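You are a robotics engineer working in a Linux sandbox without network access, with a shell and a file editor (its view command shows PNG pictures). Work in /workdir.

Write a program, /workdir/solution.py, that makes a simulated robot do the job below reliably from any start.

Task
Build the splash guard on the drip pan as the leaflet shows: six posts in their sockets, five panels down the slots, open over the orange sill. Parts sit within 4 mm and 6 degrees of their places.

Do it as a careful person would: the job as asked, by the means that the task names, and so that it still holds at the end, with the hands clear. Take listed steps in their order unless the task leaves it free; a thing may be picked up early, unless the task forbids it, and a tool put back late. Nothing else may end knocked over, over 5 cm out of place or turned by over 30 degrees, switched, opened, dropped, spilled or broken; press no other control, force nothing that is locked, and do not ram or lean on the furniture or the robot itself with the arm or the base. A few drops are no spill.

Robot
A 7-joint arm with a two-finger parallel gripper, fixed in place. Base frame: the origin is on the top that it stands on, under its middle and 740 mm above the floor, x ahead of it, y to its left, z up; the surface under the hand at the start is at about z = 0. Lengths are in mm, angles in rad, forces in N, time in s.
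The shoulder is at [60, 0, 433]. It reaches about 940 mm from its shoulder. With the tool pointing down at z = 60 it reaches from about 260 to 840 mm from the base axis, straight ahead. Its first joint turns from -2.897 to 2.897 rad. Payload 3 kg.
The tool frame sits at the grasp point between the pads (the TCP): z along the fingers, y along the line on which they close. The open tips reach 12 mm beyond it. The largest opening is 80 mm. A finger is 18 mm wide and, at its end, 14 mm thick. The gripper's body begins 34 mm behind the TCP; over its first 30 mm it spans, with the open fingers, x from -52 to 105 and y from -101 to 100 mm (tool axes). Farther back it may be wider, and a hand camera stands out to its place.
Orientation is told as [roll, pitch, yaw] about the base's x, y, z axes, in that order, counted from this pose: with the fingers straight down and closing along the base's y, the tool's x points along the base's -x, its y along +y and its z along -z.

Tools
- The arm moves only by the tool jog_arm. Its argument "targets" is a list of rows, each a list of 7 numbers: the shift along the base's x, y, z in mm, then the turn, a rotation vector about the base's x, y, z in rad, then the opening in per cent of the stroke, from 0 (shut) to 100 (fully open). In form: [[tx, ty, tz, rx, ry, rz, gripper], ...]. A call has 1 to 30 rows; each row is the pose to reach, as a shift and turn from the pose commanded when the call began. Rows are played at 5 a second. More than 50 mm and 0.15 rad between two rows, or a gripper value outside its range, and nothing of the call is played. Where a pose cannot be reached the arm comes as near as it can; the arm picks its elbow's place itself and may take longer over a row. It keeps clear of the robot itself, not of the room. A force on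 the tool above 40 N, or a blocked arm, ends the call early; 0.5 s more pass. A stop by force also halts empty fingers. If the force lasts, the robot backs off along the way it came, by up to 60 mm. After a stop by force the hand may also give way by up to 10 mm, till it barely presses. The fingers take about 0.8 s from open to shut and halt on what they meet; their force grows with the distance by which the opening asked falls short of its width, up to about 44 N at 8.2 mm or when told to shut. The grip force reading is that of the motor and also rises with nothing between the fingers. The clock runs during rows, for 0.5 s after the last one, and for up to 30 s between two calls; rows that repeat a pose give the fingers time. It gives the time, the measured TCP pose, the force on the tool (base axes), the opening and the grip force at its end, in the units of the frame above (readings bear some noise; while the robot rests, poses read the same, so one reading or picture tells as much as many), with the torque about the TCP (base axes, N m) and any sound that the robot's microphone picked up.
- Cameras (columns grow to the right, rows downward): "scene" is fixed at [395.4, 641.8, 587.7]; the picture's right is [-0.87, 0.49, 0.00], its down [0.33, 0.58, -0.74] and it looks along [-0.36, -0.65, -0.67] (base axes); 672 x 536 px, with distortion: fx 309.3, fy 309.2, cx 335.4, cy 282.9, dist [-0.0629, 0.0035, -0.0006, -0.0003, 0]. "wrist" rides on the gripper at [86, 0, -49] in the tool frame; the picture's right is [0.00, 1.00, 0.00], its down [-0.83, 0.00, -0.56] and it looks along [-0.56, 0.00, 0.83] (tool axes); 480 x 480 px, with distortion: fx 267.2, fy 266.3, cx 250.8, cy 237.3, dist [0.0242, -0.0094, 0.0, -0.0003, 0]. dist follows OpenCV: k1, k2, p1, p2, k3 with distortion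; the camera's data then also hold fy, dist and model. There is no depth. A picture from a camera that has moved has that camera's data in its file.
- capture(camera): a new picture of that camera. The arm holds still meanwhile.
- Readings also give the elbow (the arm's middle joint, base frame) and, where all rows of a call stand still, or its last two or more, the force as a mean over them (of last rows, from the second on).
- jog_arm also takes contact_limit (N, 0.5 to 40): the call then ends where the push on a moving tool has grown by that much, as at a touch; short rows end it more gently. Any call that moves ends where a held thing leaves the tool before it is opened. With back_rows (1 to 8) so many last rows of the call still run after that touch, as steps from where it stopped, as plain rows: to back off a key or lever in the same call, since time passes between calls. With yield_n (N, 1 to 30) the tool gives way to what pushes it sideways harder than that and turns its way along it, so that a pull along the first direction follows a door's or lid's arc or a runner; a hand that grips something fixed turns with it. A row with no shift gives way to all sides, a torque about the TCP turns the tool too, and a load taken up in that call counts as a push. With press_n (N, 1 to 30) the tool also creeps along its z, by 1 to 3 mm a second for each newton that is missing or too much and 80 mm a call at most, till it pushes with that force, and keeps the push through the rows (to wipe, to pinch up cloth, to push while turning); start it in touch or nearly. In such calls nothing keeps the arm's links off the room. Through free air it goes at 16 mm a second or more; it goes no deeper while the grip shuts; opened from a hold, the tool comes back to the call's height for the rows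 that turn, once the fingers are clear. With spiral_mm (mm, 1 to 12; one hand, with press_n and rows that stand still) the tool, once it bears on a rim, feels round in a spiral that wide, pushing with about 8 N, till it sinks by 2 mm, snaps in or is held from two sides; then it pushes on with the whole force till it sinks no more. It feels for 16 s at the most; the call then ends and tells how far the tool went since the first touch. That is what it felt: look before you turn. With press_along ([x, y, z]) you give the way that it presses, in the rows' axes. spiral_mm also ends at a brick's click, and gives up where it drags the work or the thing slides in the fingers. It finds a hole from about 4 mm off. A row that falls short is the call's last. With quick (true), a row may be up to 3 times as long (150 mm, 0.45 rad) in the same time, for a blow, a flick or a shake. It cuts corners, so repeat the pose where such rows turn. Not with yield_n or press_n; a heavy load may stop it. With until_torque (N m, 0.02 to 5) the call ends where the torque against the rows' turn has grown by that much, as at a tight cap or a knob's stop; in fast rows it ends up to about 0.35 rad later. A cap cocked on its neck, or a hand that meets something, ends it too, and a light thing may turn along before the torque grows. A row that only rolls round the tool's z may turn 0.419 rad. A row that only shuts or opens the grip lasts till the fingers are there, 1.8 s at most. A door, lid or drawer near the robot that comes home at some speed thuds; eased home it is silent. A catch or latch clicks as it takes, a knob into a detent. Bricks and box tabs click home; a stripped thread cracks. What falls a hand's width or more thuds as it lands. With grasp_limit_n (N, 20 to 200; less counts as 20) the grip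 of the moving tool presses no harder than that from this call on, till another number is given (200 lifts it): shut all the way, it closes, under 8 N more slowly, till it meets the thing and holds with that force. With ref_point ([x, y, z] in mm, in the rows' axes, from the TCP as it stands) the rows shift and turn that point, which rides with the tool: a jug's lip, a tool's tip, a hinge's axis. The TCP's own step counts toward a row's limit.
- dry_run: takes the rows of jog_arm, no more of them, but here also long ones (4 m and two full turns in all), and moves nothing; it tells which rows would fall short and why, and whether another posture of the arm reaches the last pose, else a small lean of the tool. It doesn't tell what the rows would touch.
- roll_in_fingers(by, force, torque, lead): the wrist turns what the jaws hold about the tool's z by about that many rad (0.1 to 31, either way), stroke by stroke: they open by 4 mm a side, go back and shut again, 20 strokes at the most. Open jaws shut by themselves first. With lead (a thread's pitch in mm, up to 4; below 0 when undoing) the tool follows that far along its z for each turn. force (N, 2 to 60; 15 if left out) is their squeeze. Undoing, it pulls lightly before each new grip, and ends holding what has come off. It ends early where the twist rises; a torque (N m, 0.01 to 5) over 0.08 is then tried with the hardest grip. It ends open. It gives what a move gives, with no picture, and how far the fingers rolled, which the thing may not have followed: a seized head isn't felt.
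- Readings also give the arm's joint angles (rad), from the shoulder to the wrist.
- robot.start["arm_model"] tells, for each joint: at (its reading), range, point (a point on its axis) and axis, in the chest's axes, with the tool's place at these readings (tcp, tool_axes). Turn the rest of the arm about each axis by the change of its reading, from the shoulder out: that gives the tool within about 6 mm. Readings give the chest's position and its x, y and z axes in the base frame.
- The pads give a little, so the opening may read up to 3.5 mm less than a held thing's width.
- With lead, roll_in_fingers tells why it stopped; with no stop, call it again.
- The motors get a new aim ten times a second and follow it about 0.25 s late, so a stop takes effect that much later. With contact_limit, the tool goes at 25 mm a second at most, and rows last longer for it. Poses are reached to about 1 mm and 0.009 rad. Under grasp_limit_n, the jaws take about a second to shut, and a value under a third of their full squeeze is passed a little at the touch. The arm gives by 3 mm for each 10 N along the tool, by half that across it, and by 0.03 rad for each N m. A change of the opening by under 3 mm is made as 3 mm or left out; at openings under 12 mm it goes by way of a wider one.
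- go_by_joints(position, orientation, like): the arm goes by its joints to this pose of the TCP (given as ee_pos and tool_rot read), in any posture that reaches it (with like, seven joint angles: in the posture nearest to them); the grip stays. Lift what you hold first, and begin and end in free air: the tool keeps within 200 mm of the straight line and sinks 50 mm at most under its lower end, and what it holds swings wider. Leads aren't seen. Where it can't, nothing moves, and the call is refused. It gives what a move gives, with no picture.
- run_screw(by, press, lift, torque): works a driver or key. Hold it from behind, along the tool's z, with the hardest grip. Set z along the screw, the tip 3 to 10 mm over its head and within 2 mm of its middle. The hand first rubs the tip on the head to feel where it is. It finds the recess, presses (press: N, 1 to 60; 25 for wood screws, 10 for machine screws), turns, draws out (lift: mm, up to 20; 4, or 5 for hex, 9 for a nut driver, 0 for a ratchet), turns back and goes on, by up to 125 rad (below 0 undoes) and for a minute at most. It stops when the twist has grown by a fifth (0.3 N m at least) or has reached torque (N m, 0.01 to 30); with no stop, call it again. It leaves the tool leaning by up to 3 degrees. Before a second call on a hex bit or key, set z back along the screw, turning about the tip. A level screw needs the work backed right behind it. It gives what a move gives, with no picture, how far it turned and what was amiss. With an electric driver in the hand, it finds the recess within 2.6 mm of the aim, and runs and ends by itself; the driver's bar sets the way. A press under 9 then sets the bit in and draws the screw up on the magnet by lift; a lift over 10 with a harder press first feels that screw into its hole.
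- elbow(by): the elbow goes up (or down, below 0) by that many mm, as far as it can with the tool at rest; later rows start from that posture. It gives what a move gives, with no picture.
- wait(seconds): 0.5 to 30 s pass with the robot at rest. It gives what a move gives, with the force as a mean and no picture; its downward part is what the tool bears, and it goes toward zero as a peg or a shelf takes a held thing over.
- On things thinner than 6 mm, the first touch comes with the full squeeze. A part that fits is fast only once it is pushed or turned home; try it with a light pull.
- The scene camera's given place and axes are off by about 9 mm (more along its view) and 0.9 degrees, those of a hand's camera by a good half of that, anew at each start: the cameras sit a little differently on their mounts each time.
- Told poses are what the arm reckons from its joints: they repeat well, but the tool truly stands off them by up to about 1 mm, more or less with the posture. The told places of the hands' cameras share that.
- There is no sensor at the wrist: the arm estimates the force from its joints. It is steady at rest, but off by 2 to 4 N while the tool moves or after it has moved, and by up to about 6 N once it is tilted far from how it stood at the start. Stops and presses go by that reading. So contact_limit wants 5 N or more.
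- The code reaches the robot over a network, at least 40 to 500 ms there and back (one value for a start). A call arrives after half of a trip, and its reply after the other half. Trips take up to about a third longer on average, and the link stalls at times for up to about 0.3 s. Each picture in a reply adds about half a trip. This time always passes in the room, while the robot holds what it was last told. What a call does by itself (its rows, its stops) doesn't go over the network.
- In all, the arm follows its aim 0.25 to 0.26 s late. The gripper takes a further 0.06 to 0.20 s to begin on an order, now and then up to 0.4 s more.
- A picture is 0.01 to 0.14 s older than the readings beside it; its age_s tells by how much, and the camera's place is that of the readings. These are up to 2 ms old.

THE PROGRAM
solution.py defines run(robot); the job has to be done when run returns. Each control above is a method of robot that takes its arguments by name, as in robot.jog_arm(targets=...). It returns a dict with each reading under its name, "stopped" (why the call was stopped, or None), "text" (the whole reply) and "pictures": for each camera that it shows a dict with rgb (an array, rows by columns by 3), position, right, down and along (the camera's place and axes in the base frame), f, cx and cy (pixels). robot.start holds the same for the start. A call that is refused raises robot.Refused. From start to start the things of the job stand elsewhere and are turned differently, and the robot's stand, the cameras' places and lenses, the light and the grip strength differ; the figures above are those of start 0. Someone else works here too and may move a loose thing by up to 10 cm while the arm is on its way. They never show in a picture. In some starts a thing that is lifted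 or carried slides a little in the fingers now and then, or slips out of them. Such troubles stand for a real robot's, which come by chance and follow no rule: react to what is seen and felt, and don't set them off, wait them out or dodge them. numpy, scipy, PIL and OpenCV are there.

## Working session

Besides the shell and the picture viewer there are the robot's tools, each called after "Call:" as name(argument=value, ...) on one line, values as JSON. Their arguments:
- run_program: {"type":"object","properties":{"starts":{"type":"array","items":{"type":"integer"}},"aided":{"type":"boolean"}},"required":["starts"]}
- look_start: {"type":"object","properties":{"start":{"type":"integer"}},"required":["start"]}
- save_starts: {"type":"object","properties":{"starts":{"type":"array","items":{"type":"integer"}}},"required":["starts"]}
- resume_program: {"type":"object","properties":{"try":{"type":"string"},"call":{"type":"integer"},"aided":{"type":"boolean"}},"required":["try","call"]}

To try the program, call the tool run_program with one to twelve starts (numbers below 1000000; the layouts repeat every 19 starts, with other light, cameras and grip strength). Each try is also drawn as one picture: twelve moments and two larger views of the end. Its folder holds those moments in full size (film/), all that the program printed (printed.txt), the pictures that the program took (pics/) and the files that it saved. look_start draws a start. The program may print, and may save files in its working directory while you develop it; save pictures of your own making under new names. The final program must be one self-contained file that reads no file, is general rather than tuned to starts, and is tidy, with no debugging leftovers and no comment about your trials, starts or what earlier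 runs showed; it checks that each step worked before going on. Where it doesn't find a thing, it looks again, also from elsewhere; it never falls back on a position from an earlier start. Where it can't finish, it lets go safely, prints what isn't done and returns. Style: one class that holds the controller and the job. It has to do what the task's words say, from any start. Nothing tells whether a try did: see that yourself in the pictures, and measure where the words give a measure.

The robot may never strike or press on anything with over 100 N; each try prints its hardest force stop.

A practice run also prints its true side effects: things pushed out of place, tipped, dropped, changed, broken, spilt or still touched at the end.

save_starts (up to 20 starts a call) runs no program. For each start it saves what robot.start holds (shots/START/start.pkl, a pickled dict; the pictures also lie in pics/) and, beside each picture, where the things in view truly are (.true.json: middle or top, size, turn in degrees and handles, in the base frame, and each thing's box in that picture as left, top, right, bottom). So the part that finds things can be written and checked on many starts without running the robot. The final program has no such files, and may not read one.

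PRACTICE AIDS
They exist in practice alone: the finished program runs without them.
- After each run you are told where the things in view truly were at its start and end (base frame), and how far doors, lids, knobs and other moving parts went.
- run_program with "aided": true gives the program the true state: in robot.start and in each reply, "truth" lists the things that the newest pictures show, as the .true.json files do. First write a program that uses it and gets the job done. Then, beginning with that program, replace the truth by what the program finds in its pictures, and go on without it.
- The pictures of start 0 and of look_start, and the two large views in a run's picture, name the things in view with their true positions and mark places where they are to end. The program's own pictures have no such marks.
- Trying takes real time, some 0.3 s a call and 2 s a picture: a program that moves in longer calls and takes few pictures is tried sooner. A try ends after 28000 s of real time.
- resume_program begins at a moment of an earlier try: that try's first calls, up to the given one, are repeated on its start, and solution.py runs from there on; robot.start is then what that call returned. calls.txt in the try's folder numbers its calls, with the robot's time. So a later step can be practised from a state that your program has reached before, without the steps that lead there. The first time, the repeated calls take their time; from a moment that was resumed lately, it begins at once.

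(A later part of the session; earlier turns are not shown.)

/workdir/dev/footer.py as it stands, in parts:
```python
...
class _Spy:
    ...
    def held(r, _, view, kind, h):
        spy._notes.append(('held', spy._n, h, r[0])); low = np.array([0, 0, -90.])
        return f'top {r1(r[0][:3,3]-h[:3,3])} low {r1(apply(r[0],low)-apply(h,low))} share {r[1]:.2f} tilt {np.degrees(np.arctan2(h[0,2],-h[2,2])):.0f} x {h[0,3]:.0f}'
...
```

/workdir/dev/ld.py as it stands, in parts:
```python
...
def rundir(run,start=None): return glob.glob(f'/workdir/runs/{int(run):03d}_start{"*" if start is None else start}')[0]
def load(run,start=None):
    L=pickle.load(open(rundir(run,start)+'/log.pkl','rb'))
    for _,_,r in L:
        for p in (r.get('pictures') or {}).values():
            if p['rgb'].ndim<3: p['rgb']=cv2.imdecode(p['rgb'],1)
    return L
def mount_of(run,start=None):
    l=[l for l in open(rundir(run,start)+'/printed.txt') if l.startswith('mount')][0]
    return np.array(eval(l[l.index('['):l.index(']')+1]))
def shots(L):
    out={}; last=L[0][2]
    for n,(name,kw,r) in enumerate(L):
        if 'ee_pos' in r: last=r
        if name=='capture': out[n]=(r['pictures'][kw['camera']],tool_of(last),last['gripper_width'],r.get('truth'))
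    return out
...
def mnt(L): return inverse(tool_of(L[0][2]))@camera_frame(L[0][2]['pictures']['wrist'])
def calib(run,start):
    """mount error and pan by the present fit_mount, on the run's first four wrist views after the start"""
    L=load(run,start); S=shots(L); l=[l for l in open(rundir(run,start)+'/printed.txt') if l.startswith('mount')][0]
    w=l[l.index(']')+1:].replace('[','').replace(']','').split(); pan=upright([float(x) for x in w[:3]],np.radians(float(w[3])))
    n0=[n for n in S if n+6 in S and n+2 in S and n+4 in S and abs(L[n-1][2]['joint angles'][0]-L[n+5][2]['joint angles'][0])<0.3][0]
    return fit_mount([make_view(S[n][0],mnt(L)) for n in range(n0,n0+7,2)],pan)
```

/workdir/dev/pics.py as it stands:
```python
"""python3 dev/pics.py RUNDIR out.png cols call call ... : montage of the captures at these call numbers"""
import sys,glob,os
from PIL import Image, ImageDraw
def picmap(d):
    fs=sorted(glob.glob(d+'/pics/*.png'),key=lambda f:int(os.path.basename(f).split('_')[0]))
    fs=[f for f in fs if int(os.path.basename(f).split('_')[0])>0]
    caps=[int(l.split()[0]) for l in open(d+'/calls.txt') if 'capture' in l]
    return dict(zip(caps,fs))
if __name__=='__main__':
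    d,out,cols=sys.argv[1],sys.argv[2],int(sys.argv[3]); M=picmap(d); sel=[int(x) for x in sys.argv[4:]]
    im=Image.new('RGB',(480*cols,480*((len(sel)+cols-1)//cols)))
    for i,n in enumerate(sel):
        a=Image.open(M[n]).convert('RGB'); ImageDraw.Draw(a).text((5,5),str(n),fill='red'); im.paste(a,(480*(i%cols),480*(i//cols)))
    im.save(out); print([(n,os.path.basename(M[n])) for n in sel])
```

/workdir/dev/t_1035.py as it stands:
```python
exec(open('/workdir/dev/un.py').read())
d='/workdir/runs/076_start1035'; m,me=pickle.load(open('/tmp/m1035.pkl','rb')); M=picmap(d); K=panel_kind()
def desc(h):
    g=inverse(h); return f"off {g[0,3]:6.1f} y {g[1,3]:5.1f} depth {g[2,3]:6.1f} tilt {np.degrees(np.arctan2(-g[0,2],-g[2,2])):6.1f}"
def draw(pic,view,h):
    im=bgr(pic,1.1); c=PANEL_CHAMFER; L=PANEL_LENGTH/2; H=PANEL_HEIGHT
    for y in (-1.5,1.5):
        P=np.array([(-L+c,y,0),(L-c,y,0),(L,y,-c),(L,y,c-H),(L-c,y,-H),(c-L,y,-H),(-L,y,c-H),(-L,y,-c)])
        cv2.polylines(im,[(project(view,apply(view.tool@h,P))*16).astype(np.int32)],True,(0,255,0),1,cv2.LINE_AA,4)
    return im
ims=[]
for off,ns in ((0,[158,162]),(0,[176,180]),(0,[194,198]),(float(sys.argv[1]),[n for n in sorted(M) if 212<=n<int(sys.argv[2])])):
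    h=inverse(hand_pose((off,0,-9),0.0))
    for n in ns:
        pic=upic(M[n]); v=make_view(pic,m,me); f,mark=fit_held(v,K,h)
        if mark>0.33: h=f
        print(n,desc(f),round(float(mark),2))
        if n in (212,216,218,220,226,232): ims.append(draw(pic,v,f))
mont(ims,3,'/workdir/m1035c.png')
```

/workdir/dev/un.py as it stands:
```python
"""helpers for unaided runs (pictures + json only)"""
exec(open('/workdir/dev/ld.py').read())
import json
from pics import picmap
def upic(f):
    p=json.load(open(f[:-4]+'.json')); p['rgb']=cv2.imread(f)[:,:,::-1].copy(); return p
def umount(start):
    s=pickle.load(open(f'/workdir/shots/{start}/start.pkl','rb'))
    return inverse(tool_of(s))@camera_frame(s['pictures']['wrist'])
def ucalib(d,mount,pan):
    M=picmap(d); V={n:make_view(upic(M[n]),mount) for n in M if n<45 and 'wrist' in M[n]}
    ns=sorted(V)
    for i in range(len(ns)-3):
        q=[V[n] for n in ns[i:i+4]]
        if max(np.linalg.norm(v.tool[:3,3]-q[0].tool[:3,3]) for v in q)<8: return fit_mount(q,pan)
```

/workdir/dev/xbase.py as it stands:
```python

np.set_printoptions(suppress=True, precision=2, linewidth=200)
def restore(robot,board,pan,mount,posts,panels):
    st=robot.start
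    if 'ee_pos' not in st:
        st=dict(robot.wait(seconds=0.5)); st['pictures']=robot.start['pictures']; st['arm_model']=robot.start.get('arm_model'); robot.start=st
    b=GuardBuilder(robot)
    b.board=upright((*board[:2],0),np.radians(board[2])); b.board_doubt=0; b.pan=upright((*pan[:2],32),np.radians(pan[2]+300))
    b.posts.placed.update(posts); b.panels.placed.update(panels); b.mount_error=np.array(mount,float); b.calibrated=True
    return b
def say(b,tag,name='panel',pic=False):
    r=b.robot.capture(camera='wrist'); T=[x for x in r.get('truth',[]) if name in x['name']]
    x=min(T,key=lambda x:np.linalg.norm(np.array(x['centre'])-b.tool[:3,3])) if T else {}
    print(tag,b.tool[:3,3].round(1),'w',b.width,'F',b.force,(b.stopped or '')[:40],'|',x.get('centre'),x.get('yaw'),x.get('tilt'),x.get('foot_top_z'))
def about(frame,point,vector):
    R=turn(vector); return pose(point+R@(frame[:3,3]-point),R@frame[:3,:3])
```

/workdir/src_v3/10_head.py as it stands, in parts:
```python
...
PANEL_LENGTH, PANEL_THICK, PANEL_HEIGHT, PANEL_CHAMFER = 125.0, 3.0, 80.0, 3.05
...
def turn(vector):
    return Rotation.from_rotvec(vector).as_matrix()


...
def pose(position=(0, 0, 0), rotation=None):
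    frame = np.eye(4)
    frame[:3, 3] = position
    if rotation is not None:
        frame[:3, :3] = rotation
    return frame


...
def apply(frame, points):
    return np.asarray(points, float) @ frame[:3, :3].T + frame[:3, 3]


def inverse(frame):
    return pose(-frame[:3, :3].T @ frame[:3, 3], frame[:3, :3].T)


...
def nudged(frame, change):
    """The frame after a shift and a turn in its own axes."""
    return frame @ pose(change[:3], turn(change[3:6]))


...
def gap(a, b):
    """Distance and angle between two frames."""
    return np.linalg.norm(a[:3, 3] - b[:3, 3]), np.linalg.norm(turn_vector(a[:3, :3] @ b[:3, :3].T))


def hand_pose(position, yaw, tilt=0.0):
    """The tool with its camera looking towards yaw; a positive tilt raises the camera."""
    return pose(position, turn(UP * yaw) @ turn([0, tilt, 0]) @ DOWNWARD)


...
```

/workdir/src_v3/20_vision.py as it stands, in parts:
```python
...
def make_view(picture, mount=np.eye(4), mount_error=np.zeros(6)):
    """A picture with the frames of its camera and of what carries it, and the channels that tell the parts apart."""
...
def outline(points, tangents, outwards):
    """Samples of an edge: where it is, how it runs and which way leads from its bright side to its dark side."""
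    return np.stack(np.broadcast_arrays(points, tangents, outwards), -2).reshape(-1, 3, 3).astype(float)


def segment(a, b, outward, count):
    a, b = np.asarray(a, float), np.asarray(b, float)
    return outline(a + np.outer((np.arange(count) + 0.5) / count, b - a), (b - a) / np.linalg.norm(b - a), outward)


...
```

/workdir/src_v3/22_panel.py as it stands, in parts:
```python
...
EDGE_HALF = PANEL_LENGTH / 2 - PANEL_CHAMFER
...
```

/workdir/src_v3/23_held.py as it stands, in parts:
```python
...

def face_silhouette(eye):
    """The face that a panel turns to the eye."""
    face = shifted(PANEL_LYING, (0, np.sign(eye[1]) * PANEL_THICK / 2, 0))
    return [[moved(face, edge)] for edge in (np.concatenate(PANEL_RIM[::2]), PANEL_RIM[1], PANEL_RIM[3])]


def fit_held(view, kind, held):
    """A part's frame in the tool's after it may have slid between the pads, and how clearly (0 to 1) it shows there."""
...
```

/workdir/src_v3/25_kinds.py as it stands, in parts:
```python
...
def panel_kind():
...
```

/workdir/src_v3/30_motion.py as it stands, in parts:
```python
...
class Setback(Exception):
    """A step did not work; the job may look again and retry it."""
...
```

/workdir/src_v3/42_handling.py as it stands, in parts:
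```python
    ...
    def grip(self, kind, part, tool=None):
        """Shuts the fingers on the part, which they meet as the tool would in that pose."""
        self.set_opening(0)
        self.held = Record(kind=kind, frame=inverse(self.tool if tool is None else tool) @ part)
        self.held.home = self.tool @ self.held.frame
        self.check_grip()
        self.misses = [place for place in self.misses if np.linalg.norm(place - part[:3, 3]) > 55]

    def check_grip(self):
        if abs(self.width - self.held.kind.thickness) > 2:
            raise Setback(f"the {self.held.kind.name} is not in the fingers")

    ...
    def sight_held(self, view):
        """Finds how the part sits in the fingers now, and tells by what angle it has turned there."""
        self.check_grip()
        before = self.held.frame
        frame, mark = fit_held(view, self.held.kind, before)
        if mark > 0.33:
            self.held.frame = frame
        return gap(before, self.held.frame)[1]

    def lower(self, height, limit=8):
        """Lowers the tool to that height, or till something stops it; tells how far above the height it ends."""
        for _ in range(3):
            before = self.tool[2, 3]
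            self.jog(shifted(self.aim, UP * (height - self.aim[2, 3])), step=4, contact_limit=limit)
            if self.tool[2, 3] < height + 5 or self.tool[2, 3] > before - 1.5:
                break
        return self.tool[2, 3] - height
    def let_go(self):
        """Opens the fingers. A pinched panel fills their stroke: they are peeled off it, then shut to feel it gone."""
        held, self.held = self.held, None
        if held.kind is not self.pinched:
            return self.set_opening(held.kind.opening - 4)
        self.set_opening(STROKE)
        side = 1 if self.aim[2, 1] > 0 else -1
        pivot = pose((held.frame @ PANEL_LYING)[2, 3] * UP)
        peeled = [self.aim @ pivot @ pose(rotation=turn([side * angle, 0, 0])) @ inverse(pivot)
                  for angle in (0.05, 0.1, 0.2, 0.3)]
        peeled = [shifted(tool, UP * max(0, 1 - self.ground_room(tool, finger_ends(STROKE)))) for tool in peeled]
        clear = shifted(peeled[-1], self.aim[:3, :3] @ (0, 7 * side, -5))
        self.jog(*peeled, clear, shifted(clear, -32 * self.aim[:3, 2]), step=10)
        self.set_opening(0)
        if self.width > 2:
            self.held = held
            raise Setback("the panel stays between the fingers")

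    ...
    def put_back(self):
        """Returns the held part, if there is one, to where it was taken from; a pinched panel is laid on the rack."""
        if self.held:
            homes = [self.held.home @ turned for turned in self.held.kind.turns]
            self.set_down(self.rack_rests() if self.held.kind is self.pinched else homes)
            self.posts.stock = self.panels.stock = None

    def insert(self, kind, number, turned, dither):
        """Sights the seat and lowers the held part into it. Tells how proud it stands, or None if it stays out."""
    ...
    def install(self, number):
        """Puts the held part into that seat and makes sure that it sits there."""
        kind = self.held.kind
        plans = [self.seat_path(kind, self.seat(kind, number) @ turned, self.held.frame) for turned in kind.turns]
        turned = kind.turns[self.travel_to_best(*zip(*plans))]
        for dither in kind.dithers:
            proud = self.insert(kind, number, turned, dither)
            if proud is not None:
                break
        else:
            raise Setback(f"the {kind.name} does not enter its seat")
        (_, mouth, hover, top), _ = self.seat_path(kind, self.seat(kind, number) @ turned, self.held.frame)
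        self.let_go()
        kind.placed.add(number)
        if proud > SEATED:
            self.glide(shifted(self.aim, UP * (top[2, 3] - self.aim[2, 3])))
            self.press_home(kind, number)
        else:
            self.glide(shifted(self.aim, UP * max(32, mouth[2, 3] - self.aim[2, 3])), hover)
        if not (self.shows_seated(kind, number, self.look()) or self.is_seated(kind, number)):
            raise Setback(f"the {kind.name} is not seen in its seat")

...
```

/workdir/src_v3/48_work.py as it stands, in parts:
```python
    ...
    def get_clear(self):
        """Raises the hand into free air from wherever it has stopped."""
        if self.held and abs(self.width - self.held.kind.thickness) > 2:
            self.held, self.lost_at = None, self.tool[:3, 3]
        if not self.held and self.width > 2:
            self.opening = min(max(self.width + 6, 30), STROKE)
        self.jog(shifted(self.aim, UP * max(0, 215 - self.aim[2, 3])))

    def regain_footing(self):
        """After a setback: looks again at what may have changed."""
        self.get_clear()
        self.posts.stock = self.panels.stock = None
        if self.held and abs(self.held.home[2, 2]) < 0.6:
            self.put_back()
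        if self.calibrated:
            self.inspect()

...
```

```bash
cd /workdir && cat > dev/t_held3.py <<'EOF'
"""python3 dev/t_held3.py NPERTURB [variant files...] : in-hand panel fit statistics by camera offset"""
import os; os.environ['OMP_NUM_THREADS']='1'; os.environ['OPENBLAS_NUM_THREADS']='1'
exec(open('/workdir/dev/un.py').read())
import time
from multiprocessing import Pool
cv2.setNumThreads(1)
NP=int(sys.argv[1])
for x in sys.argv[2:]: exec(open(x).read())
runs=[tuple(map(int,a.split(':'))) for a in "13:20 27:35 20:28 55:121 27:48 35:43 51:116 51:101 55:118 35:33 35:59 51:100 51:103 56:129 56:130 55:120 19:22 19:25 51:102 51:105 51:109 51:115 55:119 55:123 56:126 56:127 56:131 56:132".split()]
cache='/workdir/dev/held_panel.pkl'
if os.path.exists(cache): jobs=pickle.load(open(cache,'rb'))
else:
    jobs=[]
    for run,st in runs:
        L=load(run,st); S=shots(L); m=(mnt(L),calib(run,st)[0] if run<27 else mount_of(run,st)); k=0
        for note in pickle.load(open(rundir(run,st)+'/notes.pkl','rb')):
            pic,tool,w,T=S[note[1]]
            first=any(L[k][2].get('gripper_width',0)>w+8 for k in range(note[1]-5,note[1]))
            if first: h=note[2].copy(); h[1,3]=0; k=0
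            k+=1
            cs=[np.array(x['centre']) for x in (T or []) if 'panel' in x['name']]
            if w>15 or not cs or k>3: continue
            t=make_view(pic,*m).tool; e=min((apply(inverse(t@h),c)-(0,0,-40) for c in cs),key=np.linalg.norm)
            if np.linalg.norm(e[[0,2]])<2.2: jobs.append((run,st,note[1],pic,first,e,m,h))
    m=pickle.load(open('/tmp/m1035.pkl','rb')); M=picmap('/workdir/runs/076_start1035')
    for n in (158,162,176,180,194,198,212,216,218,220):
        jobs.append((76,1035,n,upic(M[n]),n in (158,176,194,212),None,m,inverse(hand_pose((11 if n>200 else -1,0,-9.5),0.0))))
    pickle.dump(jobs,open(cache,'wb'))
K=panel_kind(); K.contrast=float(os.environ.get('C',K.contrast))
def f(j):
    run,st,n,pic,first,e,m,h=j
    view=make_view(pic,*m)
    def err(fr): return np.r_[(apply(inverse(h)@fr,(0,0,-80))-(0,0,-80)),np.degrees(gap(fr,h)[1])]
    t=time.process_time(); fr,sh=fit_held(view,K,h); t=time.process_time()-t
    rng=np.random.default_rng(n); out=[]
    for k in range(NP):
        p=pose(rng.uniform(-1,1,3)*(4,0,4),turn([0,rng.uniform(-.07,.07),0]))
        out.append(err(fit_held(view,K,p@h)[0]))
    return st,n,first,err(fr),sh,t,out,abs(nudged(*m)[1,3]),inverse(h)[0,3]
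if __name__=='__main__':
    if os.environ.get('HOVER'): jobs=[j for j in jobs if not j[4]]
    with Pool(2) as p: RR=p.map(f,jobs)
    pc=lambda x:np.percentile(np.abs(x),[50,80,95,100]).round(1)
    for lo,hi in ((0,1.6),(1.6,4.5),(4.5,20)):
      for first in (True,False):
        R=[r for r in RR if r[2]==first and lo<=r[7]<hi]
        if not R: continue
        e=np.array([r[3] for r in R]); P=np.array([o for r in R for o in r[6]]).reshape(-1,4)
        print(lo,'lift ' if first else 'hover',len(R),'x',pc(e[:,0]),'y',pc(e[:,1]),'z',pc(e[:,2]),'turn',pc(e[:,3]),'mark',np.percentile([r[4] for r in R],[0,10,50]).round(2),*(('| pert x',pc(P[:,0]),'turn',pc(P[:,3])) if NP else ()))
    print('t',np.mean([r[5] for r in RR]).round(2),[(r[0],r[1],round(r[8]),r[3].round(0).tolist()) for r in RR if abs(r[3][0])>3 or r[3][3]>2.3])
EOF
time python3 dev/t_held3.py 1
```

```text
Traceback (most recent call last):
  File "/workdir/dev/t_held3.py", line 19, in <module>
    if first: h=note[2].copy(); h[1,3]=0; k=0
                ^^^^^^^^^^^^
AttributeError: 'str' object has no attribute 'copy'

real	0m4.184s
user	0m3.533s
sys	0m0.516s
```

```bash
cd /workdir && sed -i "s/^            pic,tool,w,T=S\[note\[1\]\]/            if note[0]!='held': continue\n            pic,tool,w,T=S[note[1]]/" dev/t_held3.py && time python3 dev/t_held3.py 1
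```

```text
0 lift  31 x [0.9 1.5 2.1 2.4] y [0.2 0.4 0.7 0.7] z [0.3 0.6 1.2 2. ] turn [0.3 0.5 0.6 0.7] mark [0.48 0.51 0.66] | pert x [0.9 1.8 2.8 3.2] turn [0.5 1.  1.6 3.4]
0 hover 33 x [0.8 1.4 1.9 2.2] y [0.3 0.4 0.6 0.7] z [0.3 0.6 0.7 0.9] turn [0.2 0.4 0.6 0.7] mark [0.47 0.52 0.63] | pert x [1.  1.9 2.4 2.7] turn [0.4 1.9 2.7 3.3]
1.6 lift  55 x [0.4 0.9 1.2 2.6] y [0.2 0.6 0.7 0.7] z [0.3 0.7 1.2 1.7] turn [0.3 0.4 0.9 1.9] mark [0.43 0.52 0.65] | pert x [0.6 1.2 2.4 3.9] turn [0.4 1.1 3.1 8.5]
1.6 hover 55 x [0.5 0.8 1.4 1.9] y [0.3 0.6 0.7 0.8] z [0.4 0.8 1.2 3.1] turn [0.3 0.4 0.7 1.2] mark [0.44 0.51 0.6 ] | pert x [0.5 1.  2.6 8.3] turn [0.4 1.6 3.3 5.1]
4.5 lift  29 x [0.8 1.  1.5 2.2] y [0.2 0.4 0.5 0.6] z [0.4 0.7 2.1 2.8] turn [0.3 0.5 0.8 0.9] mark [0.43 0.51 0.59] | pert x [0.9 1.8 2.8 4.6] turn [0.6 1.8 3.1 7.5]
4.5 hover 30 x [0.8 1.1 1.5 1.7] y [0.2 0.3 0.7 0.8] z [0.3 0.7 1.1 3.1] turn [0.3 0.4 1.  2.4] mark [0.4  0.45 0.57] | pert x [ 0.9  1.6  9.8 20.3] turn [0.7 3.  6.1 8.1]
t 0.3 [(1035, 218, 11, [1.0, -0.0, -1.0, 2.0])]
real	1m18.814s
user	2m17.399s
sys	0m7.360s
```

```bash
cd /workdir && grep -n "EDGE_HALF =" -A3 src/*.py; cat > dev/v_sil.py <<'EOF'
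def panel_silhouette(eye):
    """A panel as seen from in or beside its plane: its long sides, its ends and the bends of its narrow faces.

    On a side whose face shows to the eye it is bounded by its far rim, else by its near rim.
    """
    def bearings(points):
        return np.arctan2(points[:, 0] - eye[0], eye[2] - points[:, 2])

    half = np.array([(EDGE_HALF, 0, -PANEL_HEIGHT), (PANEL_LENGTH / 2, 0, PANEL_CHAMFER - PANEL_HEIGHT),
                     (PANEL_LENGTH / 2, 0, -PANEL_CHAMFER), (EDGE_HALF, 0, 0)])
    corners, side = np.vstack([half * (-1, 1, 1), half[::-1]]), np.array([0.0, 1.0, 0.0])
    start, end = bearings(corners).argmin(), bearings(corners).argmax()
    near, far = corners[start:end + 1], corners[np.arange(start, end - len(corners) - 1, -1)]

    def flank(way, wanted):
        chain = far if way * eye[1] > PANEL_THICK / 2 else near
        rim = np.concatenate([np.linspace(a, b, 50) for a, b in zip(chain, chain[1:])])
        points, ahead = (np.stack([np.interp(wanted + step, bearings(rim), values) for values in rim.T], 1)
                         for step in (0, 0.005))
        tangents = (ahead - points) / np.linalg.norm(ahead - points, axis=1, keepdims=True)
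        return outline(points + way * side * PANEL_THICK / 2, tangents, way * side)

    def flanks(first, last, count):
        return [flank(way, np.linspace(first, last, count)) for way in (-1, 1)]

    def across(corner):
        return segment(corner - 0.8 * side, corner + 0.8 * side, (1, 0, 0), 3)

    first, last = bearings(near)[[0, -1]]
    bends = [across(corner) for corner in near[1:-1] if np.linalg.norm(corner - eye) < 110]
    return [flanks(first + 0.05, last - 0.05, 24), flanks(first + 0.012, first + 0.04, 4) + [across(near[0])],
            flanks(last - 0.04, last - 0.012, 4) + [across(near[-1])]] + ([[np.concatenate(bends)]] if bends else [])
EOF
time python3 dev/t_held3.py 1 dev/v_sil.py; sed -i "s/^d='/for x in sys.argv[3:]: exec(open(x).read())\nd='/" dev/t_1035.py; python3 dev/t_1035.py 12 380 dev/v_sil.py
```

```text
src/22_panel.py:5:EDGE_HALF = PANEL_LENGTH / 2 - PANEL_CHAMFER
src/22_panel.py-6-PANEL_TOP = np.concatenate([segment((-EDGE_HALF + 2, side * PANEL_THICK / 2, 0),
src/22_panel.py-7-                                    (EDGE_HALF - 2, side * PANEL_THICK / 2, 0), (0, side, 0), 24) for side in (-1, 1)])
src/22_panel.py-8-
0 lift  31 x [0.9 1.4 1.7 2.3] y [0.2 0.4 0.7 0.7] z [0.2 0.7 1.  2. ] turn [0.3 0.6 0.6 0.7] mark [0.48 0.5  0.65] | pert x [0.9 1.8 2.7 3.2] turn [0.5 0.8 2.  3.1]
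0 hover 33 x [0.8 1.4 1.9 2.1] y [0.3 0.4 0.6 0.7] z [0.3 0.7 0.7 0.9] turn [0.2 0.3 0.6 0.7] mark [0.47 0.52 0.63] | pert x [0.9 1.8 2.4 2.8] turn [0.4 1.7 2.7 3.3]
1.6 lift  55 x [0.5 0.8 1.1 2.6] y [0.3 0.5 0.6 0.9] z [0.3 0.6 1.3 2.8] turn [0.3 0.4 0.7 1.9] mark [0.42 0.52 0.63] | pert x [0.6 1.3 2.4 3.8] turn [0.3 1.  3.1 8.4]
1.6 hover 55 x [0.5 0.8 1.3 1.3] y [0.3 0.5 0.6 0.9] z [0.4 0.7 1.3 3. ] turn [0.3 0.4 0.7 1.4] mark [0.46 0.5  0.62] | pert x [0.6 1.2 2.5 2.7] turn [0.3 1.7 3.4 4.9]
4.5 lift  29 x [0.8 1.4 2.3 2.6] y [0.3 0.5 0.7 0.8] z [0.4 1.3 2.3 7.3] turn [0.3 0.6 2.9 4.2] mark [0.46 0.52 0.56] | pert x [0.8 2.  3.1 5.5] turn [0.5 2.5 4.8 7.5]
4.5 hover 30 x [0.9 1.3 2.1 2.6] y [0.2 0.4 0.6 0.8] z [0.3 0.8 4.3 6.8] turn [0.2 0.5 3.3 4.6] mark [0.51 0.52 0.62] | pert x [0.9 1.4 3.  6. ] turn [0.4 2.6 5.3 7.5]
t 0.28 [(35, 148, 0, [2.0, 0.0, 7.0, 5.0]), (35, 203, 0, [3.0, 0.0, 7.0, 4.0]), (1035, 180, -1, [-3.0, 0.0, 4.0, 4.0]), (1035, 198, -1, [-2.0, 0.0, 4.0, 3.0]), (1035, 212, 11, [1.0, 0.0, 2.0, 3.0])]
158 off   -0.9 y  -0.2 depth   -9.9 tilt   -0.1 0.54
162 off   -1.0 y  -0.3 depth   -9.8 tilt   -0.1 0.55
176 off   -0.7 y  -0.2 depth   -9.5 tilt    0.1 0.54
180 off   -0.8 y  -0.2 depth   -9.4 tilt   -0.0 0.63
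194 off   -1.2 y  -0.2 depth   -9.8 tilt    0.1 0.55
198 off   -1.2 y  -0.2 depth   -9.8 tilt    0.0 0.55
212 off   13.5 y  -0.4 depth  -10.4 tilt    3.2 0.48
216 off   10.2 y  -0.4 depth   -9.2 tilt    0.2 0.61
218 off   10.2 y  -0.4 depth   -9.0 tilt    0.1 0.62
220 off   10.2 y  -0.4 depth   -9.0 tilt    0.1 0.68
226 off   10.2 y  -0.3 depth   -9.7 tilt    2.7 0.59
232 off   10.1 y  -0.3 depth   -9.5 tilt    3.9 0.62
238 off   10.0 y  -0.2 depth  -10.0 tilt    5.5 0.61
244 off   10.0 y  -0.3 depth  -11.5 tilt    8.6 0.57
250 off    9.9 y  -0.3 depth  -11.9 tilt   11.6 0.63
256 off    9.9 y  -0.2 depth  -11.2 tilt   11.3 0.59
262 off    9.5 y  -0.2 depth  -11.3 tilt   15.6 0.67
269 off    9.3 y  -0.3 depth  -10.4 tilt   16.9 0.42
273 off    9.3 y  -0.3 depth  -10.5 tilt   17.2 0.58
279 off    9.1 y  -0.3 depth  -10.7 tilt   19.8 0.62
285 off    9.0 y  -0.3 depth  -11.0 tilt   22.5 0.65
291 off    8.8 y  -0.4 depth  -10.2 tilt   24.9 0.63
298 off    7.4 y  -0.3 depth   -9.2 tilt   22.1 0.6
301 off   -6.9 y  -0.3 depth  -10.3 tilt   18.1 0.53
305 off   -6.6 y  -0.3 depth  -11.0 tilt   20.3 0.49
312 off   -8.8 y  -0.3 depth  -11.7 tilt   19.6 0.49
315 off  -11.3 y  -0.2 depth  -11.2 tilt   18.3 0.48
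319 off   -9.7 y  -0.3 depth  -11.8 tilt   21.0 0.47
326 off  -10.4 y  -0.1 depth  -11.7 tilt   21.2 0.48
329 off  -11.4 y  -0.1 depth  -11.7 tilt   19.6 0.48
333 off   -9.8 y  -0.2 depth  -10.2 tilt   21.3 0.46
339 off   -9.9 y  -0.3 depth  -11.7 tilt   20.9 0.45
342 off  -10.8 y  -0.3 depth  -13.0 tilt   20.4 0.42
346 off  -10.0 y  -0.2 depth  -11.8 tilt   22.4 0.47
352 off  -10.2 y  -0.3 depth  -12.7 tilt   21.3 0.47
355 off  -12.0 y  -0.3 depth  -14.1 tilt   21.8 0.51
357 off  -16.8 y  -0.2 depth  -13.7 tilt   15.5 0.52
361 off   -9.4 y  -0.2 depth  -10.4 tilt   19.4 0.45
367 off   -8.8 y  -0.4 depth   -9.9 tilt   19.9 0.44
370 off  -11.8 y  -0.4 depth   -8.6 tilt   18.2 0.51
374 off  -10.0 y  -0.3 depth   -8.0 tilt   20.5 0.31
376 off  -10.9 y  -0.3 depth   -7.7 tilt   18.4 0.36
real	1m8.645s
user	1m59.931s
sys	0m11.084s
```

```bash
cd /workdir && cat > dev/v_sil.py <<'EOF'
import os; V=os.environ.get('V','1')
def panel_silhouette(eye):
    def bearings(points):
        return np.arctan2(points[:, 0] - eye[0], eye[2] - points[:, 2])

    half = np.array([(EDGE_HALF, 0, -PANEL_HEIGHT), (PANEL_LENGTH / 2, 0, PANEL_CHAMFER - PANEL_HEIGHT),
                     (PANEL_LENGTH / 2, 0, -PANEL_CHAMFER), (EDGE_HALF, 0, 0)])
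    corners, side = np.vstack([half * (-1, 1, 1), half[::-1]]), np.array([0.0, math.copysign(1, eye[1]), 0.0])
    start, end = bearings(corners).argmin(), bearings(corners).argmax()
    near, far = corners[start:end + 1], corners[np.arange(start, end - len(corners) - 1, -1)]
    shows = abs(eye[1]) > PANEL_THICK / 2

    def flank(chain, way, wanted):
        rim = np.concatenate([np.linspace(a, b, 50) for a, b in zip(chain, chain[1:])])
        points, ahead = (np.stack([np.interp(wanted + step, bearings(rim), values) for values in rim.T], 1)
                         for step in (0, 0.005))
        tangents = (ahead - points) / np.linalg.norm(ahead - points, axis=1, keepdims=True)
        return outline(points + way * side * PANEL_THICK / 2, tangents, way * side)

    def flanks(first, last, count, bound=far if shows else near):
        return [flank(chain, way, np.linspace(first, last, count)) for chain, way in ((near, -1), (bound, 1))]

    def across(corner):
        return segment(corner - 0.8 * side, corner + 0.8 * side, (1, 0, 0), 3)

    first, last = bearings(near)[[0, -1]]
    bends = [across(corner) for corner in near[1:-1] if np.linalg.norm(corner - eye) < 110]
    F = [flanks(first + 0.05, last - 0.05, 24), flanks(first + 0.012, first + 0.04, 4) + [across(near[0])],
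            flanks(last - 0.04, last - 0.012, 4) + [across(near[-1])]] + ([[np.concatenate(bends)]] if bends else [])
    if V == '1' and shows: F.append(flanks(first + 0.05, last - 0.05, 24, near))
    if V == '2': F.append(flanks(first + 0.05, first + 0.6, 24, near))
    if V == '3': F.append([np.concatenate(flanks(first + 0.05, last - 0.05, 24, near))])
    if V == '4' and shows: F.append([np.concatenate(flanks(first + 0.05, first + 0.6, 16, near))])
    return F
EOF
for v in 1 2 3 4; do echo V$v; V=$v python3 dev/t_held3.py 1 dev/v_sil.py; done
```

```text
V1
0 lift  31 x [0.9 1.4 1.8 2.3] y [0.2 0.4 0.7 0.7] z [0.2 0.7 1.  2. ] turn [0.3 0.5 0.6 0.6] mark [0.48 0.5  0.66] | pert x [0.8 1.8 2.4 3. ] turn [0.5 0.8 1.8 3.1]
0 hover 33 x [0.8 1.4 1.9 2.1] y [0.3 0.4 0.6 0.7] z [0.4 0.7 0.8 0.9] turn [0.2 0.3 0.6 0.7] mark [0.47 0.53 0.63] | pert x [0.9 1.8 2.4 2.8] turn [0.4 1.7 2.7 3.3]
1.6 lift  55 x [0.5 0.9 1.3 2.6] y [0.3 0.5 0.7 0.9] z [0.3 0.5 1.2 2.6] turn [0.3 0.4 0.8 1.9] mark [0.47 0.55 0.65] | pert x [0.6 1.2 2.3 3.6] turn [0.3 0.9 2.9 4.3]
1.6 hover 55 x [0.5 0.8 1.2 1.4] y [0.3 0.5 0.6 0.9] z [0.4 0.7 1.4 3. ] turn [0.3 0.4 0.7 1.4] mark [0.46 0.53 0.61] | pert x [0.5 1.2 2.4 8.1] turn [0.4 1.7 3.3 5.1]
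4.5 lift  29 x [0.8 1.1 1.8 2.3] y [0.3 0.5 0.5 0.6] z [0.4 0.7 1.3 1.4] turn [0.3 0.4 0.8 1. ] mark [0.45 0.52 0.58] | pert x [0.8 1.5 3.1 4.4] turn [0.5 1.5 3.3 5.3]
4.5 hover 30 x [0.9 1.  1.5 2.3] y [0.3 0.4 0.5 0.6] z [0.2 0.5 1.9 8.4] turn [0.2 0.3 0.6 3.7] mark [0.49 0.52 0.61] | pert x [1.  1.3 2.1 4.1] turn [0.4 2.4 4.7 5.7]
t 0.43 [(35, 148, 0, [2.0, 0.0, 8.0, 4.0])]
V2
0 lift  31 x [0.8 1.4 1.8 2.4] y [0.2 0.4 0.7 0.7] z [0.3 0.8 1.4 2. ] turn [0.3 0.6 0.6 0.7] mark [0.54 0.56 0.69] | pert x [0.9 1.8 2.4 2.8] turn [0.4 0.8 2.  2.7]
0 hover 33 x [0.8 1.4 1.9 2.2] y [0.3 0.4 0.6 0.7] z [0.5 0.7 0.9 1. ] turn [0.2 0.3 0.7 0.8] mark [0.52 0.54 0.65] | pert x [0.9 1.6 2.1 2.2] turn [0.4 1.6 2.8 3.3]
1.6 lift  55 x [0.5 0.9 1.2 2.5] y [0.2 0.5 0.8 0.9] z [0.3 0.5 1.2 2.7] turn [0.3 0.5 0.8 1.9] mark [0.46 0.56 0.65] | pert x [0.6 1.3 2.4 3.7] turn [0.4 1.  2.8 4.4]
1.6 hover 55 x [0.5 0.8 1.2 1.4] y [0.3 0.5 0.6 0.9] z [0.4 0.7 1.2 3. ] turn [0.3 0.3 0.7 1.4] mark [0.48 0.52 0.62] | pert x [0.6 1.2 2.6 8. ] turn [0.5 1.8 3.5 5.1]
4.5 lift  29 x [0.8 1.  1.7 2.2] y [0.3 0.5 0.5 0.6] z [0.3 0.7 1.4 2.3] turn [0.3 0.5 0.7 0.9] mark [0.47 0.53 0.59] | pert x [0.9 2.  2.7 4.4] turn [0.5 2.1 5.3 7.5]
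4.5 hover 30 x [0.9 1.  1.5 1.8] y [0.3 0.5 0.6 0.6] z [0.3 0.5 0.8 2.7] turn [0.2 0.3 0.5 0.6] mark [0.49 0.51 0.61] | pert x [1.  1.2 2.1 3.1] turn [0.4 2.4 3.7 5. ]
t 0.49 []
V3
0 lift  31 x [0.9 1.3 1.8 2.3] y [0.2 0.4 0.7 0.7] z [0.3 0.6 0.8 2. ] turn [0.3 0.5 0.6 0.7] mark [0.54 0.55 0.68] | pert x [0.8 1.6 2.3 2.8] turn [0.5 0.9 2.4 3.1]
0 hover 33 x [0.8 1.4 1.9 2.2] y [0.3 0.4 0.6 0.7] z [0.4 0.7 0.8 0.9] turn [0.2 0.3 0.6 0.7] mark [0.5  0.55 0.65] | pert x [0.9 1.6 2.3 2.8] turn [0.5 1.4 2.5 3.3]
1.6 lift  55 x [0.5 0.9 1.3 2.5] y [0.3 0.5 0.7 0.9] z [0.3 0.6 1.2 2.7] turn [0.3 0.4 0.8 1.9] mark [0.48 0.55 0.65] | pert x [0.6 1.2 2.3 3.4] turn [0.3 1.2 2.8 4.3]
1.6 hover 55 x [0.5 0.8 1.2 1.4] y [0.3 0.5 0.6 0.9] z [0.4 0.7 1.3 3. ] turn [0.3 0.3 0.7 1.4] mark [0.48 0.53 0.63] | pert x [0.5 1.1 1.9 8.1] turn [0.3 1.7 3.3 5.1]
4.5 lift  29 x [0.8 1.1 1.8 2.3] y [0.3 0.4 0.5 0.6] z [0.4 0.8 1.4 1.7] turn [0.3 0.4 0.7 0.9] mark [0.47 0.53 0.59] | pert x [0.7 1.2 2.5 4. ] turn [0.4 1.1 2.8 5.3]
4.5 hover 30 x [0.9 1.  1.4 1.6] y [0.3 0.4 0.5 0.6] z [0.3 0.5 0.8 2.8] turn [0.2 0.3 0.5 0.6] mark [0.51 0.54 0.62] | pert x [0.9 1.2 1.6 1.9] turn [0.3 0.7 2.8 3.6]
t 0.47 []
V4
0 lift  31 x [0.9 1.4 1.8 2.3] y [0.2 0.4 0.7 0.7] z [0.2 0.7 1.  2. ] turn [0.3 0.5 0.6 0.7] mark [0.48 0.5  0.66] | pert x [0.9 1.9 2.5 3. ] turn [0.5 0.8 2.  3.1]
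0 hover 33 x [0.8 1.4 1.9 2.2] y [0.3 0.4 0.6 0.8] z [0.3 0.7 0.8 1.5] turn [0.2 0.3 0.7 0.7] mark [0.47 0.53 0.63] | pert x [0.9 1.8 2.4 2.8] turn [0.4 1.7 2.7 3.3]
1.6 lift  55 x [0.5 0.8 1.2 1.8] y [0.3 0.5 0.7 0.9] z [0.3 0.6 1.3 2.6] turn [0.2 0.4 0.8 1.5] mark [0.48 0.57 0.66] | pert x [0.6 1.3 2.3 3.3] turn [0.3 1.  2.9 4.4]
1.6 hover 55 x [0.5 0.8 1.2 1.5] y [0.3 0.5 0.6 0.9] z [0.3 0.7 1.1 2.8] turn [0.3 0.4 0.7 1.4] mark [0.5  0.54 0.62] | pert x [0.5 1.  2.2 8.1] turn [0.3 1.6 3.3 5.1]
4.5 lift  29 x [0.8 1.  1.7 2.3] y [0.3 0.5 0.5 0.6] z [0.3 0.7 1.3 1.4] turn [0.3 0.4 0.7 1. ] mark [0.48 0.54 0.6 ] | pert x [0.8 1.9 2.6 3.8] turn [0.5 1.7 5.3 6.4]
4.5 hover 30 x [0.9 1.  1.5 1.8] y [0.3 0.5 0.6 0.6] z [0.2 0.5 0.8 2.7] turn [0.2 0.3 0.5 0.6] mark [0.52 0.53 0.63] | pert x [1.  1.2 1.8 2.2] turn [0.3 0.8 2.9 3.8]
t 0.38 []
```

```bash
cd /workdir && cat dev/ed.py; python3 - <<'EOF'
import re
p='src/23_held.py'; s=open(p).read()
a=s.index('def panel_silhouette'); b=s.index('def face_silhouette')
s=s[:a]+'''def panel_silhouette(eye):
    """A panel as seen from in or just beside its plane: its long sides, its ends, its narrow faces and their bends.

    Where the eye is far enough aside to see a face, the far rim bounds the panel on that side.
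    """
    def bearings(points):
        return np.arctan2(points[:, 0] - eye[0], eye[2] - points[:, 2])

    def flank(chain, outward, wanted):
        rim = np.concatenate([np.linspace(a, b, 50) for a, b in zip(chain, chain[1:])])
        points, ahead = (np.stack([np.interp(wanted + step, bearings(rim), coordinate) for coordinate in rim.T], 1)
                         for step in (0, 0.005))
        tangents = (ahead - points) / np.linalg.norm(ahead - points, axis=1, keepdims=True)
        return outline(points + outward * PANEL_THICK / 2, tangents, outward)

    def flanks(chain, *span):
        return [flank(near, -side, np.linspace(*span)), flank(chain, side, np.linspace(*span))]

    def across(corner):
        return segment(corner - 0.8 * side, corner + 0.8 * side, (1, 0, 0), 3)

    half = np.array([(EDGE_HALF, 0, -PANEL_HEIGHT), (PANEL_LENGTH / 2, 0, PANEL_CHAMFER - PANEL_HEIGHT),
                     (PANEL_LENGTH / 2, 0, -PANEL_CHAMFER), (EDGE_HALF, 0, 0)])
    corners, side = np.vstack([half * (-1, 1, 1), half[::-1]]), np.array([0.0, math.copysign(1, eye[1]), 0.0])
    start, end = bearings(corners).argmin(), bearings(corners).argmax()
    near, far = corners[start:end + 1], corners[np.arange(start, end - len(corners) - 1, -1)]
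    bound, (first, last) = far if eye @ side > PANEL_THICK / 2 else near, bearings(near[[0, -1]])
    bends = [across(corner) for corner in near[1:-1] if np.linalg.norm(corner - eye) < 110]
    return [flanks(bound, first + 0.05, last - 0.05, 24),
            flanks(bound, first + 0.012, first + 0.04, 4) + [across(near[0])],
            flanks(bound, last - 0.04, last - 0.012, 4) + [across(near[-1])],
            *([np.concatenate(edges)] for edges in (bends, flanks(near, first + 0.05, last - 0.05, 24)) if edges)]


'''+s[b:]
open(p,'w').write(s)

p='src/42_handling.py'; s=open(p).read()
def rep(o,n):
    global s
    assert s.count(o)==1,o
    s=s.replace(o,n)
rep("        self.held.home = self.tool @ self.held.frame\n","        self.held.home, self.held.sightings = self.tool @ self.held.frame, [self.held.frame]\n")
rep('''        """Finds how the part sits in the fingers now, and tells by what angle it has turned there."""
        self.check_grip()
        before = self.held.frame
        frame, mark = fit_held(view, self.held.kind, before)
        if mark > 0.33:
            self.held.frame = frame
        return gap(before, self.held.frame)[1]
''','''        """Finds how the part sits in the fingers now, and tells by what angle it has turned there.

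        The search starts from each way in which it has seemed to sit, so that one wrong sighting does not last.
        """
        self.check_grip()
        guesses = []
        for guess in reversed(self.held.sightings):
            if all(np.dot(gap(guess, other), (1, 80)) > 4 for other in guesses):
                guesses.append(guess)
        frame, mark = max((fit_held(view, self.held.kind, guess) for guess in guesses), key=lambda fit: fit[1])
        if mark > 0.33:
            self.held.frame = frame
            self.held.sightings.append(frame)
        return gap(guesses[0], self.held.frame)[1]
''')
rep('''        else:
            raise Setback(f"the {kind.name} does not enter its seat")
''','''        else:
            self.get_clear()
            self.put_back()
            raise Setback(f"the {kind.name} does not enter its seat")
''')
rep('''"""Puts the held part into that seat and makes sure that it sits there."""''','''"""Puts the held part into that seat and makes sure that it sits there. If it stays out, it is put back."""''')
rep('''"""Opens the fingers. A pinched panel fills their stroke: they are peeled off it, then shut to feel it gone."""''','''"""Opens the fingers. A pinched panel fills their stroke, so they are peeled off it, then shut as a check."""''')
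open(p,'w').write(s)
EOF
python3 dev/wrap.py; grep -n "Record(kind" src/*.py dev/*.py
cat > dev/t_1035b.py <<'EOF'
exec(open('/workdir/dev/un.py').read())
d='/workdir/runs/076_start1035'; m,me=pickle.load(open('/tmp/m1035.pkl','rb')); M=picmap(d); K=panel_kind()
def desc(h):
    g=inverse(h); return f"({g[0,3]:.0f},{g[2,3]:.0f},{np.degrees(np.arctan2(-g[0,2],-g[2,2])):.0f})"
S=[inverse(hand_pose((o,0,-9),0.0)) for o in (12,25)]
for n in [n for n in sorted(M) if 218<=n<345]:
    v=make_view(upic(M[n]),m,me); G=[]
    for g in reversed(S):
        if all(np.dot(gap(g,o),(1,80))>4 for o in G): G.append(g)
    F=[fit_held(v,K,g) for g in G]; f,mark=max(F,key=lambda x:x[1]); S.append(f)
    print(n,desc(f),round(float(mark),2),'|',' '.join(f'{desc(a)}{b:.2f}' for a,b in F if gap(a,f)[0]>4)[:150])
EOF
python3 dev/t_1035b.py
```

```text
def edit(p,*pairs):
    s=open(p).read()
    for a,b in pairs:
        if isinstance(a,tuple):
            i=s.index(a[0]); j=s.index(a[1],i) if a[1] else len(s); s=s[:i]+b+s[j:]
        else:
            assert a in s,(p,a); s=s.replace(a,b)
    open(p,'w').write(s)
src/42_handling.py:10:        self.held = Record(kind=kind, frame=inverse(self.tool if tool is None else tool) @ part)
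218 (10,-9,0) 0.6 | (22,-9,-1)0.54
220 (10,-9,0) 0.66 | (25,-10,1)0.49
226 (10,-9,3) 0.59 | (26,-9,0)0.49
232 (10,-10,4) 0.62 | (25,-8,-0)0.49
238 (10,-10,5) 0.61 | (25,-10,1)0.51
244 (10,-10,8) 0.58 | (25,-8,1)0.44
250 (10,-10,11) 0.63 | (25,-10,2)0.47
256 (10,-11,11) 0.62 | (26,-10,2)0.46
262 (10,-11,15) 0.67 | (26,-9,0)0.45
269 (9,-10,17) 0.48 | (22,-11,-1)0.43
273 (9,-11,17) 0.67 | (4,-11,2)0.51 (26,-7,-1)0.45 (4,-14,2)0.51
279 (9,-10,19) 0.63 | (5,-10,4)0.48 (6,-12,5)0.49 (26,-9,-0)0.44 (5,-15,2)0.52
285 (9,-11,23) 0.64 | (5,-8,4)0.49 (6,-10,4)0.48 (26,-9,0)0.40 (3,-10,2)0.50
291 (9,-10,25) 0.64 | (5,-9,4)0.48 (6,-9,4)0.49 (6,-9,3)0.47 (26,-7,-1)0.44 (5,-8,3)0.49
298 (9,-9,15) 0.55 | (25,-11,-1)0.43
301 (24,-10,5) 0.53 | (13,-11,14)0.39 (11,-12,26)0.40 (12,-10,25)0.41 (12,-9,20)0.40 (11,-10,11)0.35 (9,-12,1)0.40 (9,-11,0)0.41 (15,-9,-4)0.47
305 (7,-6,40) 0.61 | (26,-9,4)0.42 (16,-9,12)0.42 (-2,-9,16)0.54 (-2,-11,18)0.53 (11,-10,9)0.38 (6,-10,4)0.47 (6,-10,4)0.47 (5,-9,4)0.48 (26,-9,-1)0.39 (6,-9,3)0.48
312 (8,-6,41) 0.64 | (24,-11,-2)0.53 (7,-8,17)0.52 (5,-12,31)0.60 (7,-10,22)0.55 (7,-10,20)0.54 (7,-7,15)0.53 (7,-6,16)0.53 (12,-10,5)0.42 (9,-8,3)0.41 (24,-11,-0)0.46 (10
315 (23,-10,3) 0.54 | (8,-6,42)0.53 (10,-9,14)0.36 (10,-11,25)0.39 (10,-11,22)0.40 (10,-10,20)0.38 (13,-9,14)0.45 (13,-8,14)0.47 (9,-12,4)0.37 (7,-12,1)0.41 (13,-10,-3)0.46
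319 (7,-6,40) 0.6 | (26,-10,5)0.44 (9,-9,15)0.33 (3,-12,22)0.40 (-1,-11,17)0.50 (7,-13,5)0.44 (5,-8,4)0.48 (6,-9,4)0.48 (5,-8,4)0.49 (26,-9,-1)0.40 (6,-10,3)0.50
326 (7,-6,42) 0.56 | (26,-11,-3)0.52 (10,-7,14)0.48 (10,-10,24)0.49 (10,-11,21)0.51 (10,-10,19)0.48 (9,-10,11)0.44 (7,-10,10)0.44 (2,-11,6)0.52 (1,-9,5)0.52 (26,-10,-2)0.4
329 (8,-6,42) 0.52 | (23,-10,2)0.51 (10,-9,15)0.36 (15,-10,28)0.48 (10,-11,23)0.36 (11,-10,20)0.34 (14,-9,14)0.45 (14,-9,13)0.45 (4,-13,1)0.47 (6,-11,2)0.41 (23,-9,3)0.44 
333 (8,-6,43) 0.58 | (27,-10,4)0.45 (9,-9,14)0.35 (4,-10,25)0.42 (4,-11,24)0.41 (-2,-8,18)0.51 (6,-10,4)0.46 (7,-9,3)0.50 (7,-8,3)0.47 (6,-8,3)0.48 (26,-8,1)0.38 (6,-8,3)0
339 (8,-6,43) 0.56 | (25,-10,-2)0.52 (8,-8,16)0.47 (7,-10,23)0.52 (7,-10,23)0.52 (8,-10,20)0.49 (8,-7,15)0.52 (8,-6,15)0.52 (11,-9,3)0.41 (11,-9,3)0.41 (24,-9,-2)0.42 (11,
342 (8,-6,41) 0.51 | (22,-11,3)0.50 (12,-10,15)0.40 (14,-10,26)0.48 (13,-11,25)0.48 (14,-10,19)0.45 (12,-9,15)0.47 (11,-10,14)0.48 (12,-7,14)0.46 (4,-12,3)0.41 (22,-10,1)0
```

```bash
cd /workdir; cat > dev/x_noenter.py <<'EOF'

def _noenter():
    G=GuardBuilder; insert,put_back=G.insert,G.put_back; todo={'post':(1,(8,5)),'panel':(4,(13,0))}
    def i(s,kind,number,turned,dither):
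        t=todo.get(kind.name)
        if t and t[0]==len(kind.placed): dither=np.add(dither,t[1])
        return insert(s,kind,number,turned,dither)
    def p(s):
        if s.held: todo.pop(s.held.kind.name,None)
        return put_back(s)
    G.insert,G.put_back=i,p
_noenter()
EOF
python3 dev/mk.py extra=dev/x_noenter.py
```

```text
DROPS=[]
STOP=99
RESUME=None
```

Call:
run_program(starts=[1035,20], aided=true)

```text
start 1035: the program ran to its end; ended at 3687 s after 1922 calls; force stops 0; side effects: none; picture: runs/078_start1035/film.png
truly, at the start (base frame, mm): hexagonal drip pan middle [484.0, 162.0, 27.0], turned -154.0 degrees; slotted corner post middle [755.0, 380.0, 60.0], turned -135.0 degrees; slotted corner post middle [709.0, 334.0, 60.0], turned -110.0 degrees; slotted corner post middle [663.0, 288.0, 60.0], turned -85.0 degrees; slotted corner post middle [819.0, 317.0, 60.0], turned -60.0 degrees; slotted corner post middle [773.0, 271.0, 60.0], turned -35.0 degrees; slotted corner post middle [727.0, 225.0, 60.0], turned -10.0 degrees; guard panel middle [246.0, -58.0, 48.0], turned -135.0 degrees; guard panel middle [280.0, -92.0, 48.0], turned -135.0 degrees; guard panel middle [314.0, -126.0, 48.0], turned -135.0 degrees; guard panel middle [348.0, -160.0, 48.0], turned -135.0 degrees; guard panel middle [382.0, -194.0, 48.0], turned -135.0 degrees; splash guard leaflet middle [718.0, -106.0, 133.0], turned -135.0 degrees; splash guard kit board middle [529.0, 83.0, 14.0], turned -135.0 degrees
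truly, at the end (base frame, mm): hexagonal drip pan middle [481.0, 145.0, 27.0], turned -147.0 degrees; slotted corner post middle [475.0, 280.0, 66.0], turned -147.0 degrees; slotted corner post middle [595.0, 218.0, 66.0], turned -87.0 degrees; slotted corner post middle [602.0, 83.0, 66.0], turned -147.0 degrees; slotted corner post middle [362.0, 206.0, 66.0], turned 153.0 degrees; slotted corner post middle [368.0, 71.0, 66.0], turned -147.0 degrees; slotted corner post middle [488.0, 10.0, 66.0], turned -87.0 degrees; guard panel middle [367.0, 117.0, 94.0], turned 111.0 degrees; guard panel middle [535.0, 249.0, 72.0], turned -27.0 degrees; guard panel middle [429.0, 40.0, 72.0], turned -27.0 degrees; guard panel middle [599.0, 150.0, 72.0], turned -87.0 degrees; guard panel middle [544.0, 46.0, 72.0], turned -147.0 degrees

start 20: the program ran to its end; ended at 1338 s after 870 calls; force stops 1, the hardest at 40 N; side effects: none; picture: runs/078_start20/film.png
truly, at the start (base frame, mm): hexagonal drip pan middle [335.0, -214.0, 27.0], turned -20.0 degrees; slotted corner post middle [703.0, -265.0, 60.0], turned 180.0 degrees; slotted corner post middle [638.0, -265.0, 60.0], turned -155.0 degrees; slotted corner post middle [573.0, -265.0, 60.0], turned -130.0 degrees; slotted corner post middle [703.0, -355.0, 60.0], turned -105.0 degrees; slotted corner post middle [638.0, -355.0, 60.0], turned -80.0 degrees; slotted corner post middle [573.0, -355.0, 60.0], turned -55.0 degrees; guard panel middle [33.0, -215.0, 48.0], turned 180.0 degrees; guard panel middle [33.0, -263.0, 48.0], turned 180.0 degrees; guard panel middle [33.0, -311.0, 48.0], turned 180.0 degrees; guard panel middle [33.0, -359.0, 48.0], turned 180.0 degrees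; guard panel middle [33.0, -407.0, 48.0], turned 180.0 degrees; splash guard leaflet middle [333.0, -583.0, 133.0], turned 180.0 degrees; splash guard kit board middle [333.0, -315.0, 14.0], turned 180.0 degrees
truly, at the end (base frame, mm): hexagonal drip pan middle [407.0, -186.0, 27.0], turned 37.0 degrees; slotted corner post middle [391.0, -52.0, 66.0], turned -145.0 degrees; slotted corner post middle [515.0, -106.0, 66.0], turned -84.0 degrees; slotted corner post middle [531.0, -240.0, 66.0], turned -143.0 degrees; slotted corner post middle [282.0, -132.0, 66.0], turned 157.0 degrees; slotted corner post middle [298.0, -267.0, 66.0], turned -143.0 degrees; slotted corner post middle [422.0, -320.0, 66.0], turned -83.0 degrees; guard panel middle [13.0, -214.0, 48.0], turned 0.0 degrees; guard panel middle [336.0, -93.0, 72.0], turned 37.0 degrees; guard panel middle [290.0, -199.0, 72.0], turned -83.0 degrees; guard panel middle [361.0, -294.0, 72.0], turned 157.0 degrees; guard panel middle [522.0, -174.0, 72.0], turned -83.0 degrees; splash guard kit board middle [337.0, -315.0, 14.0], turned -180.0 degrees
```

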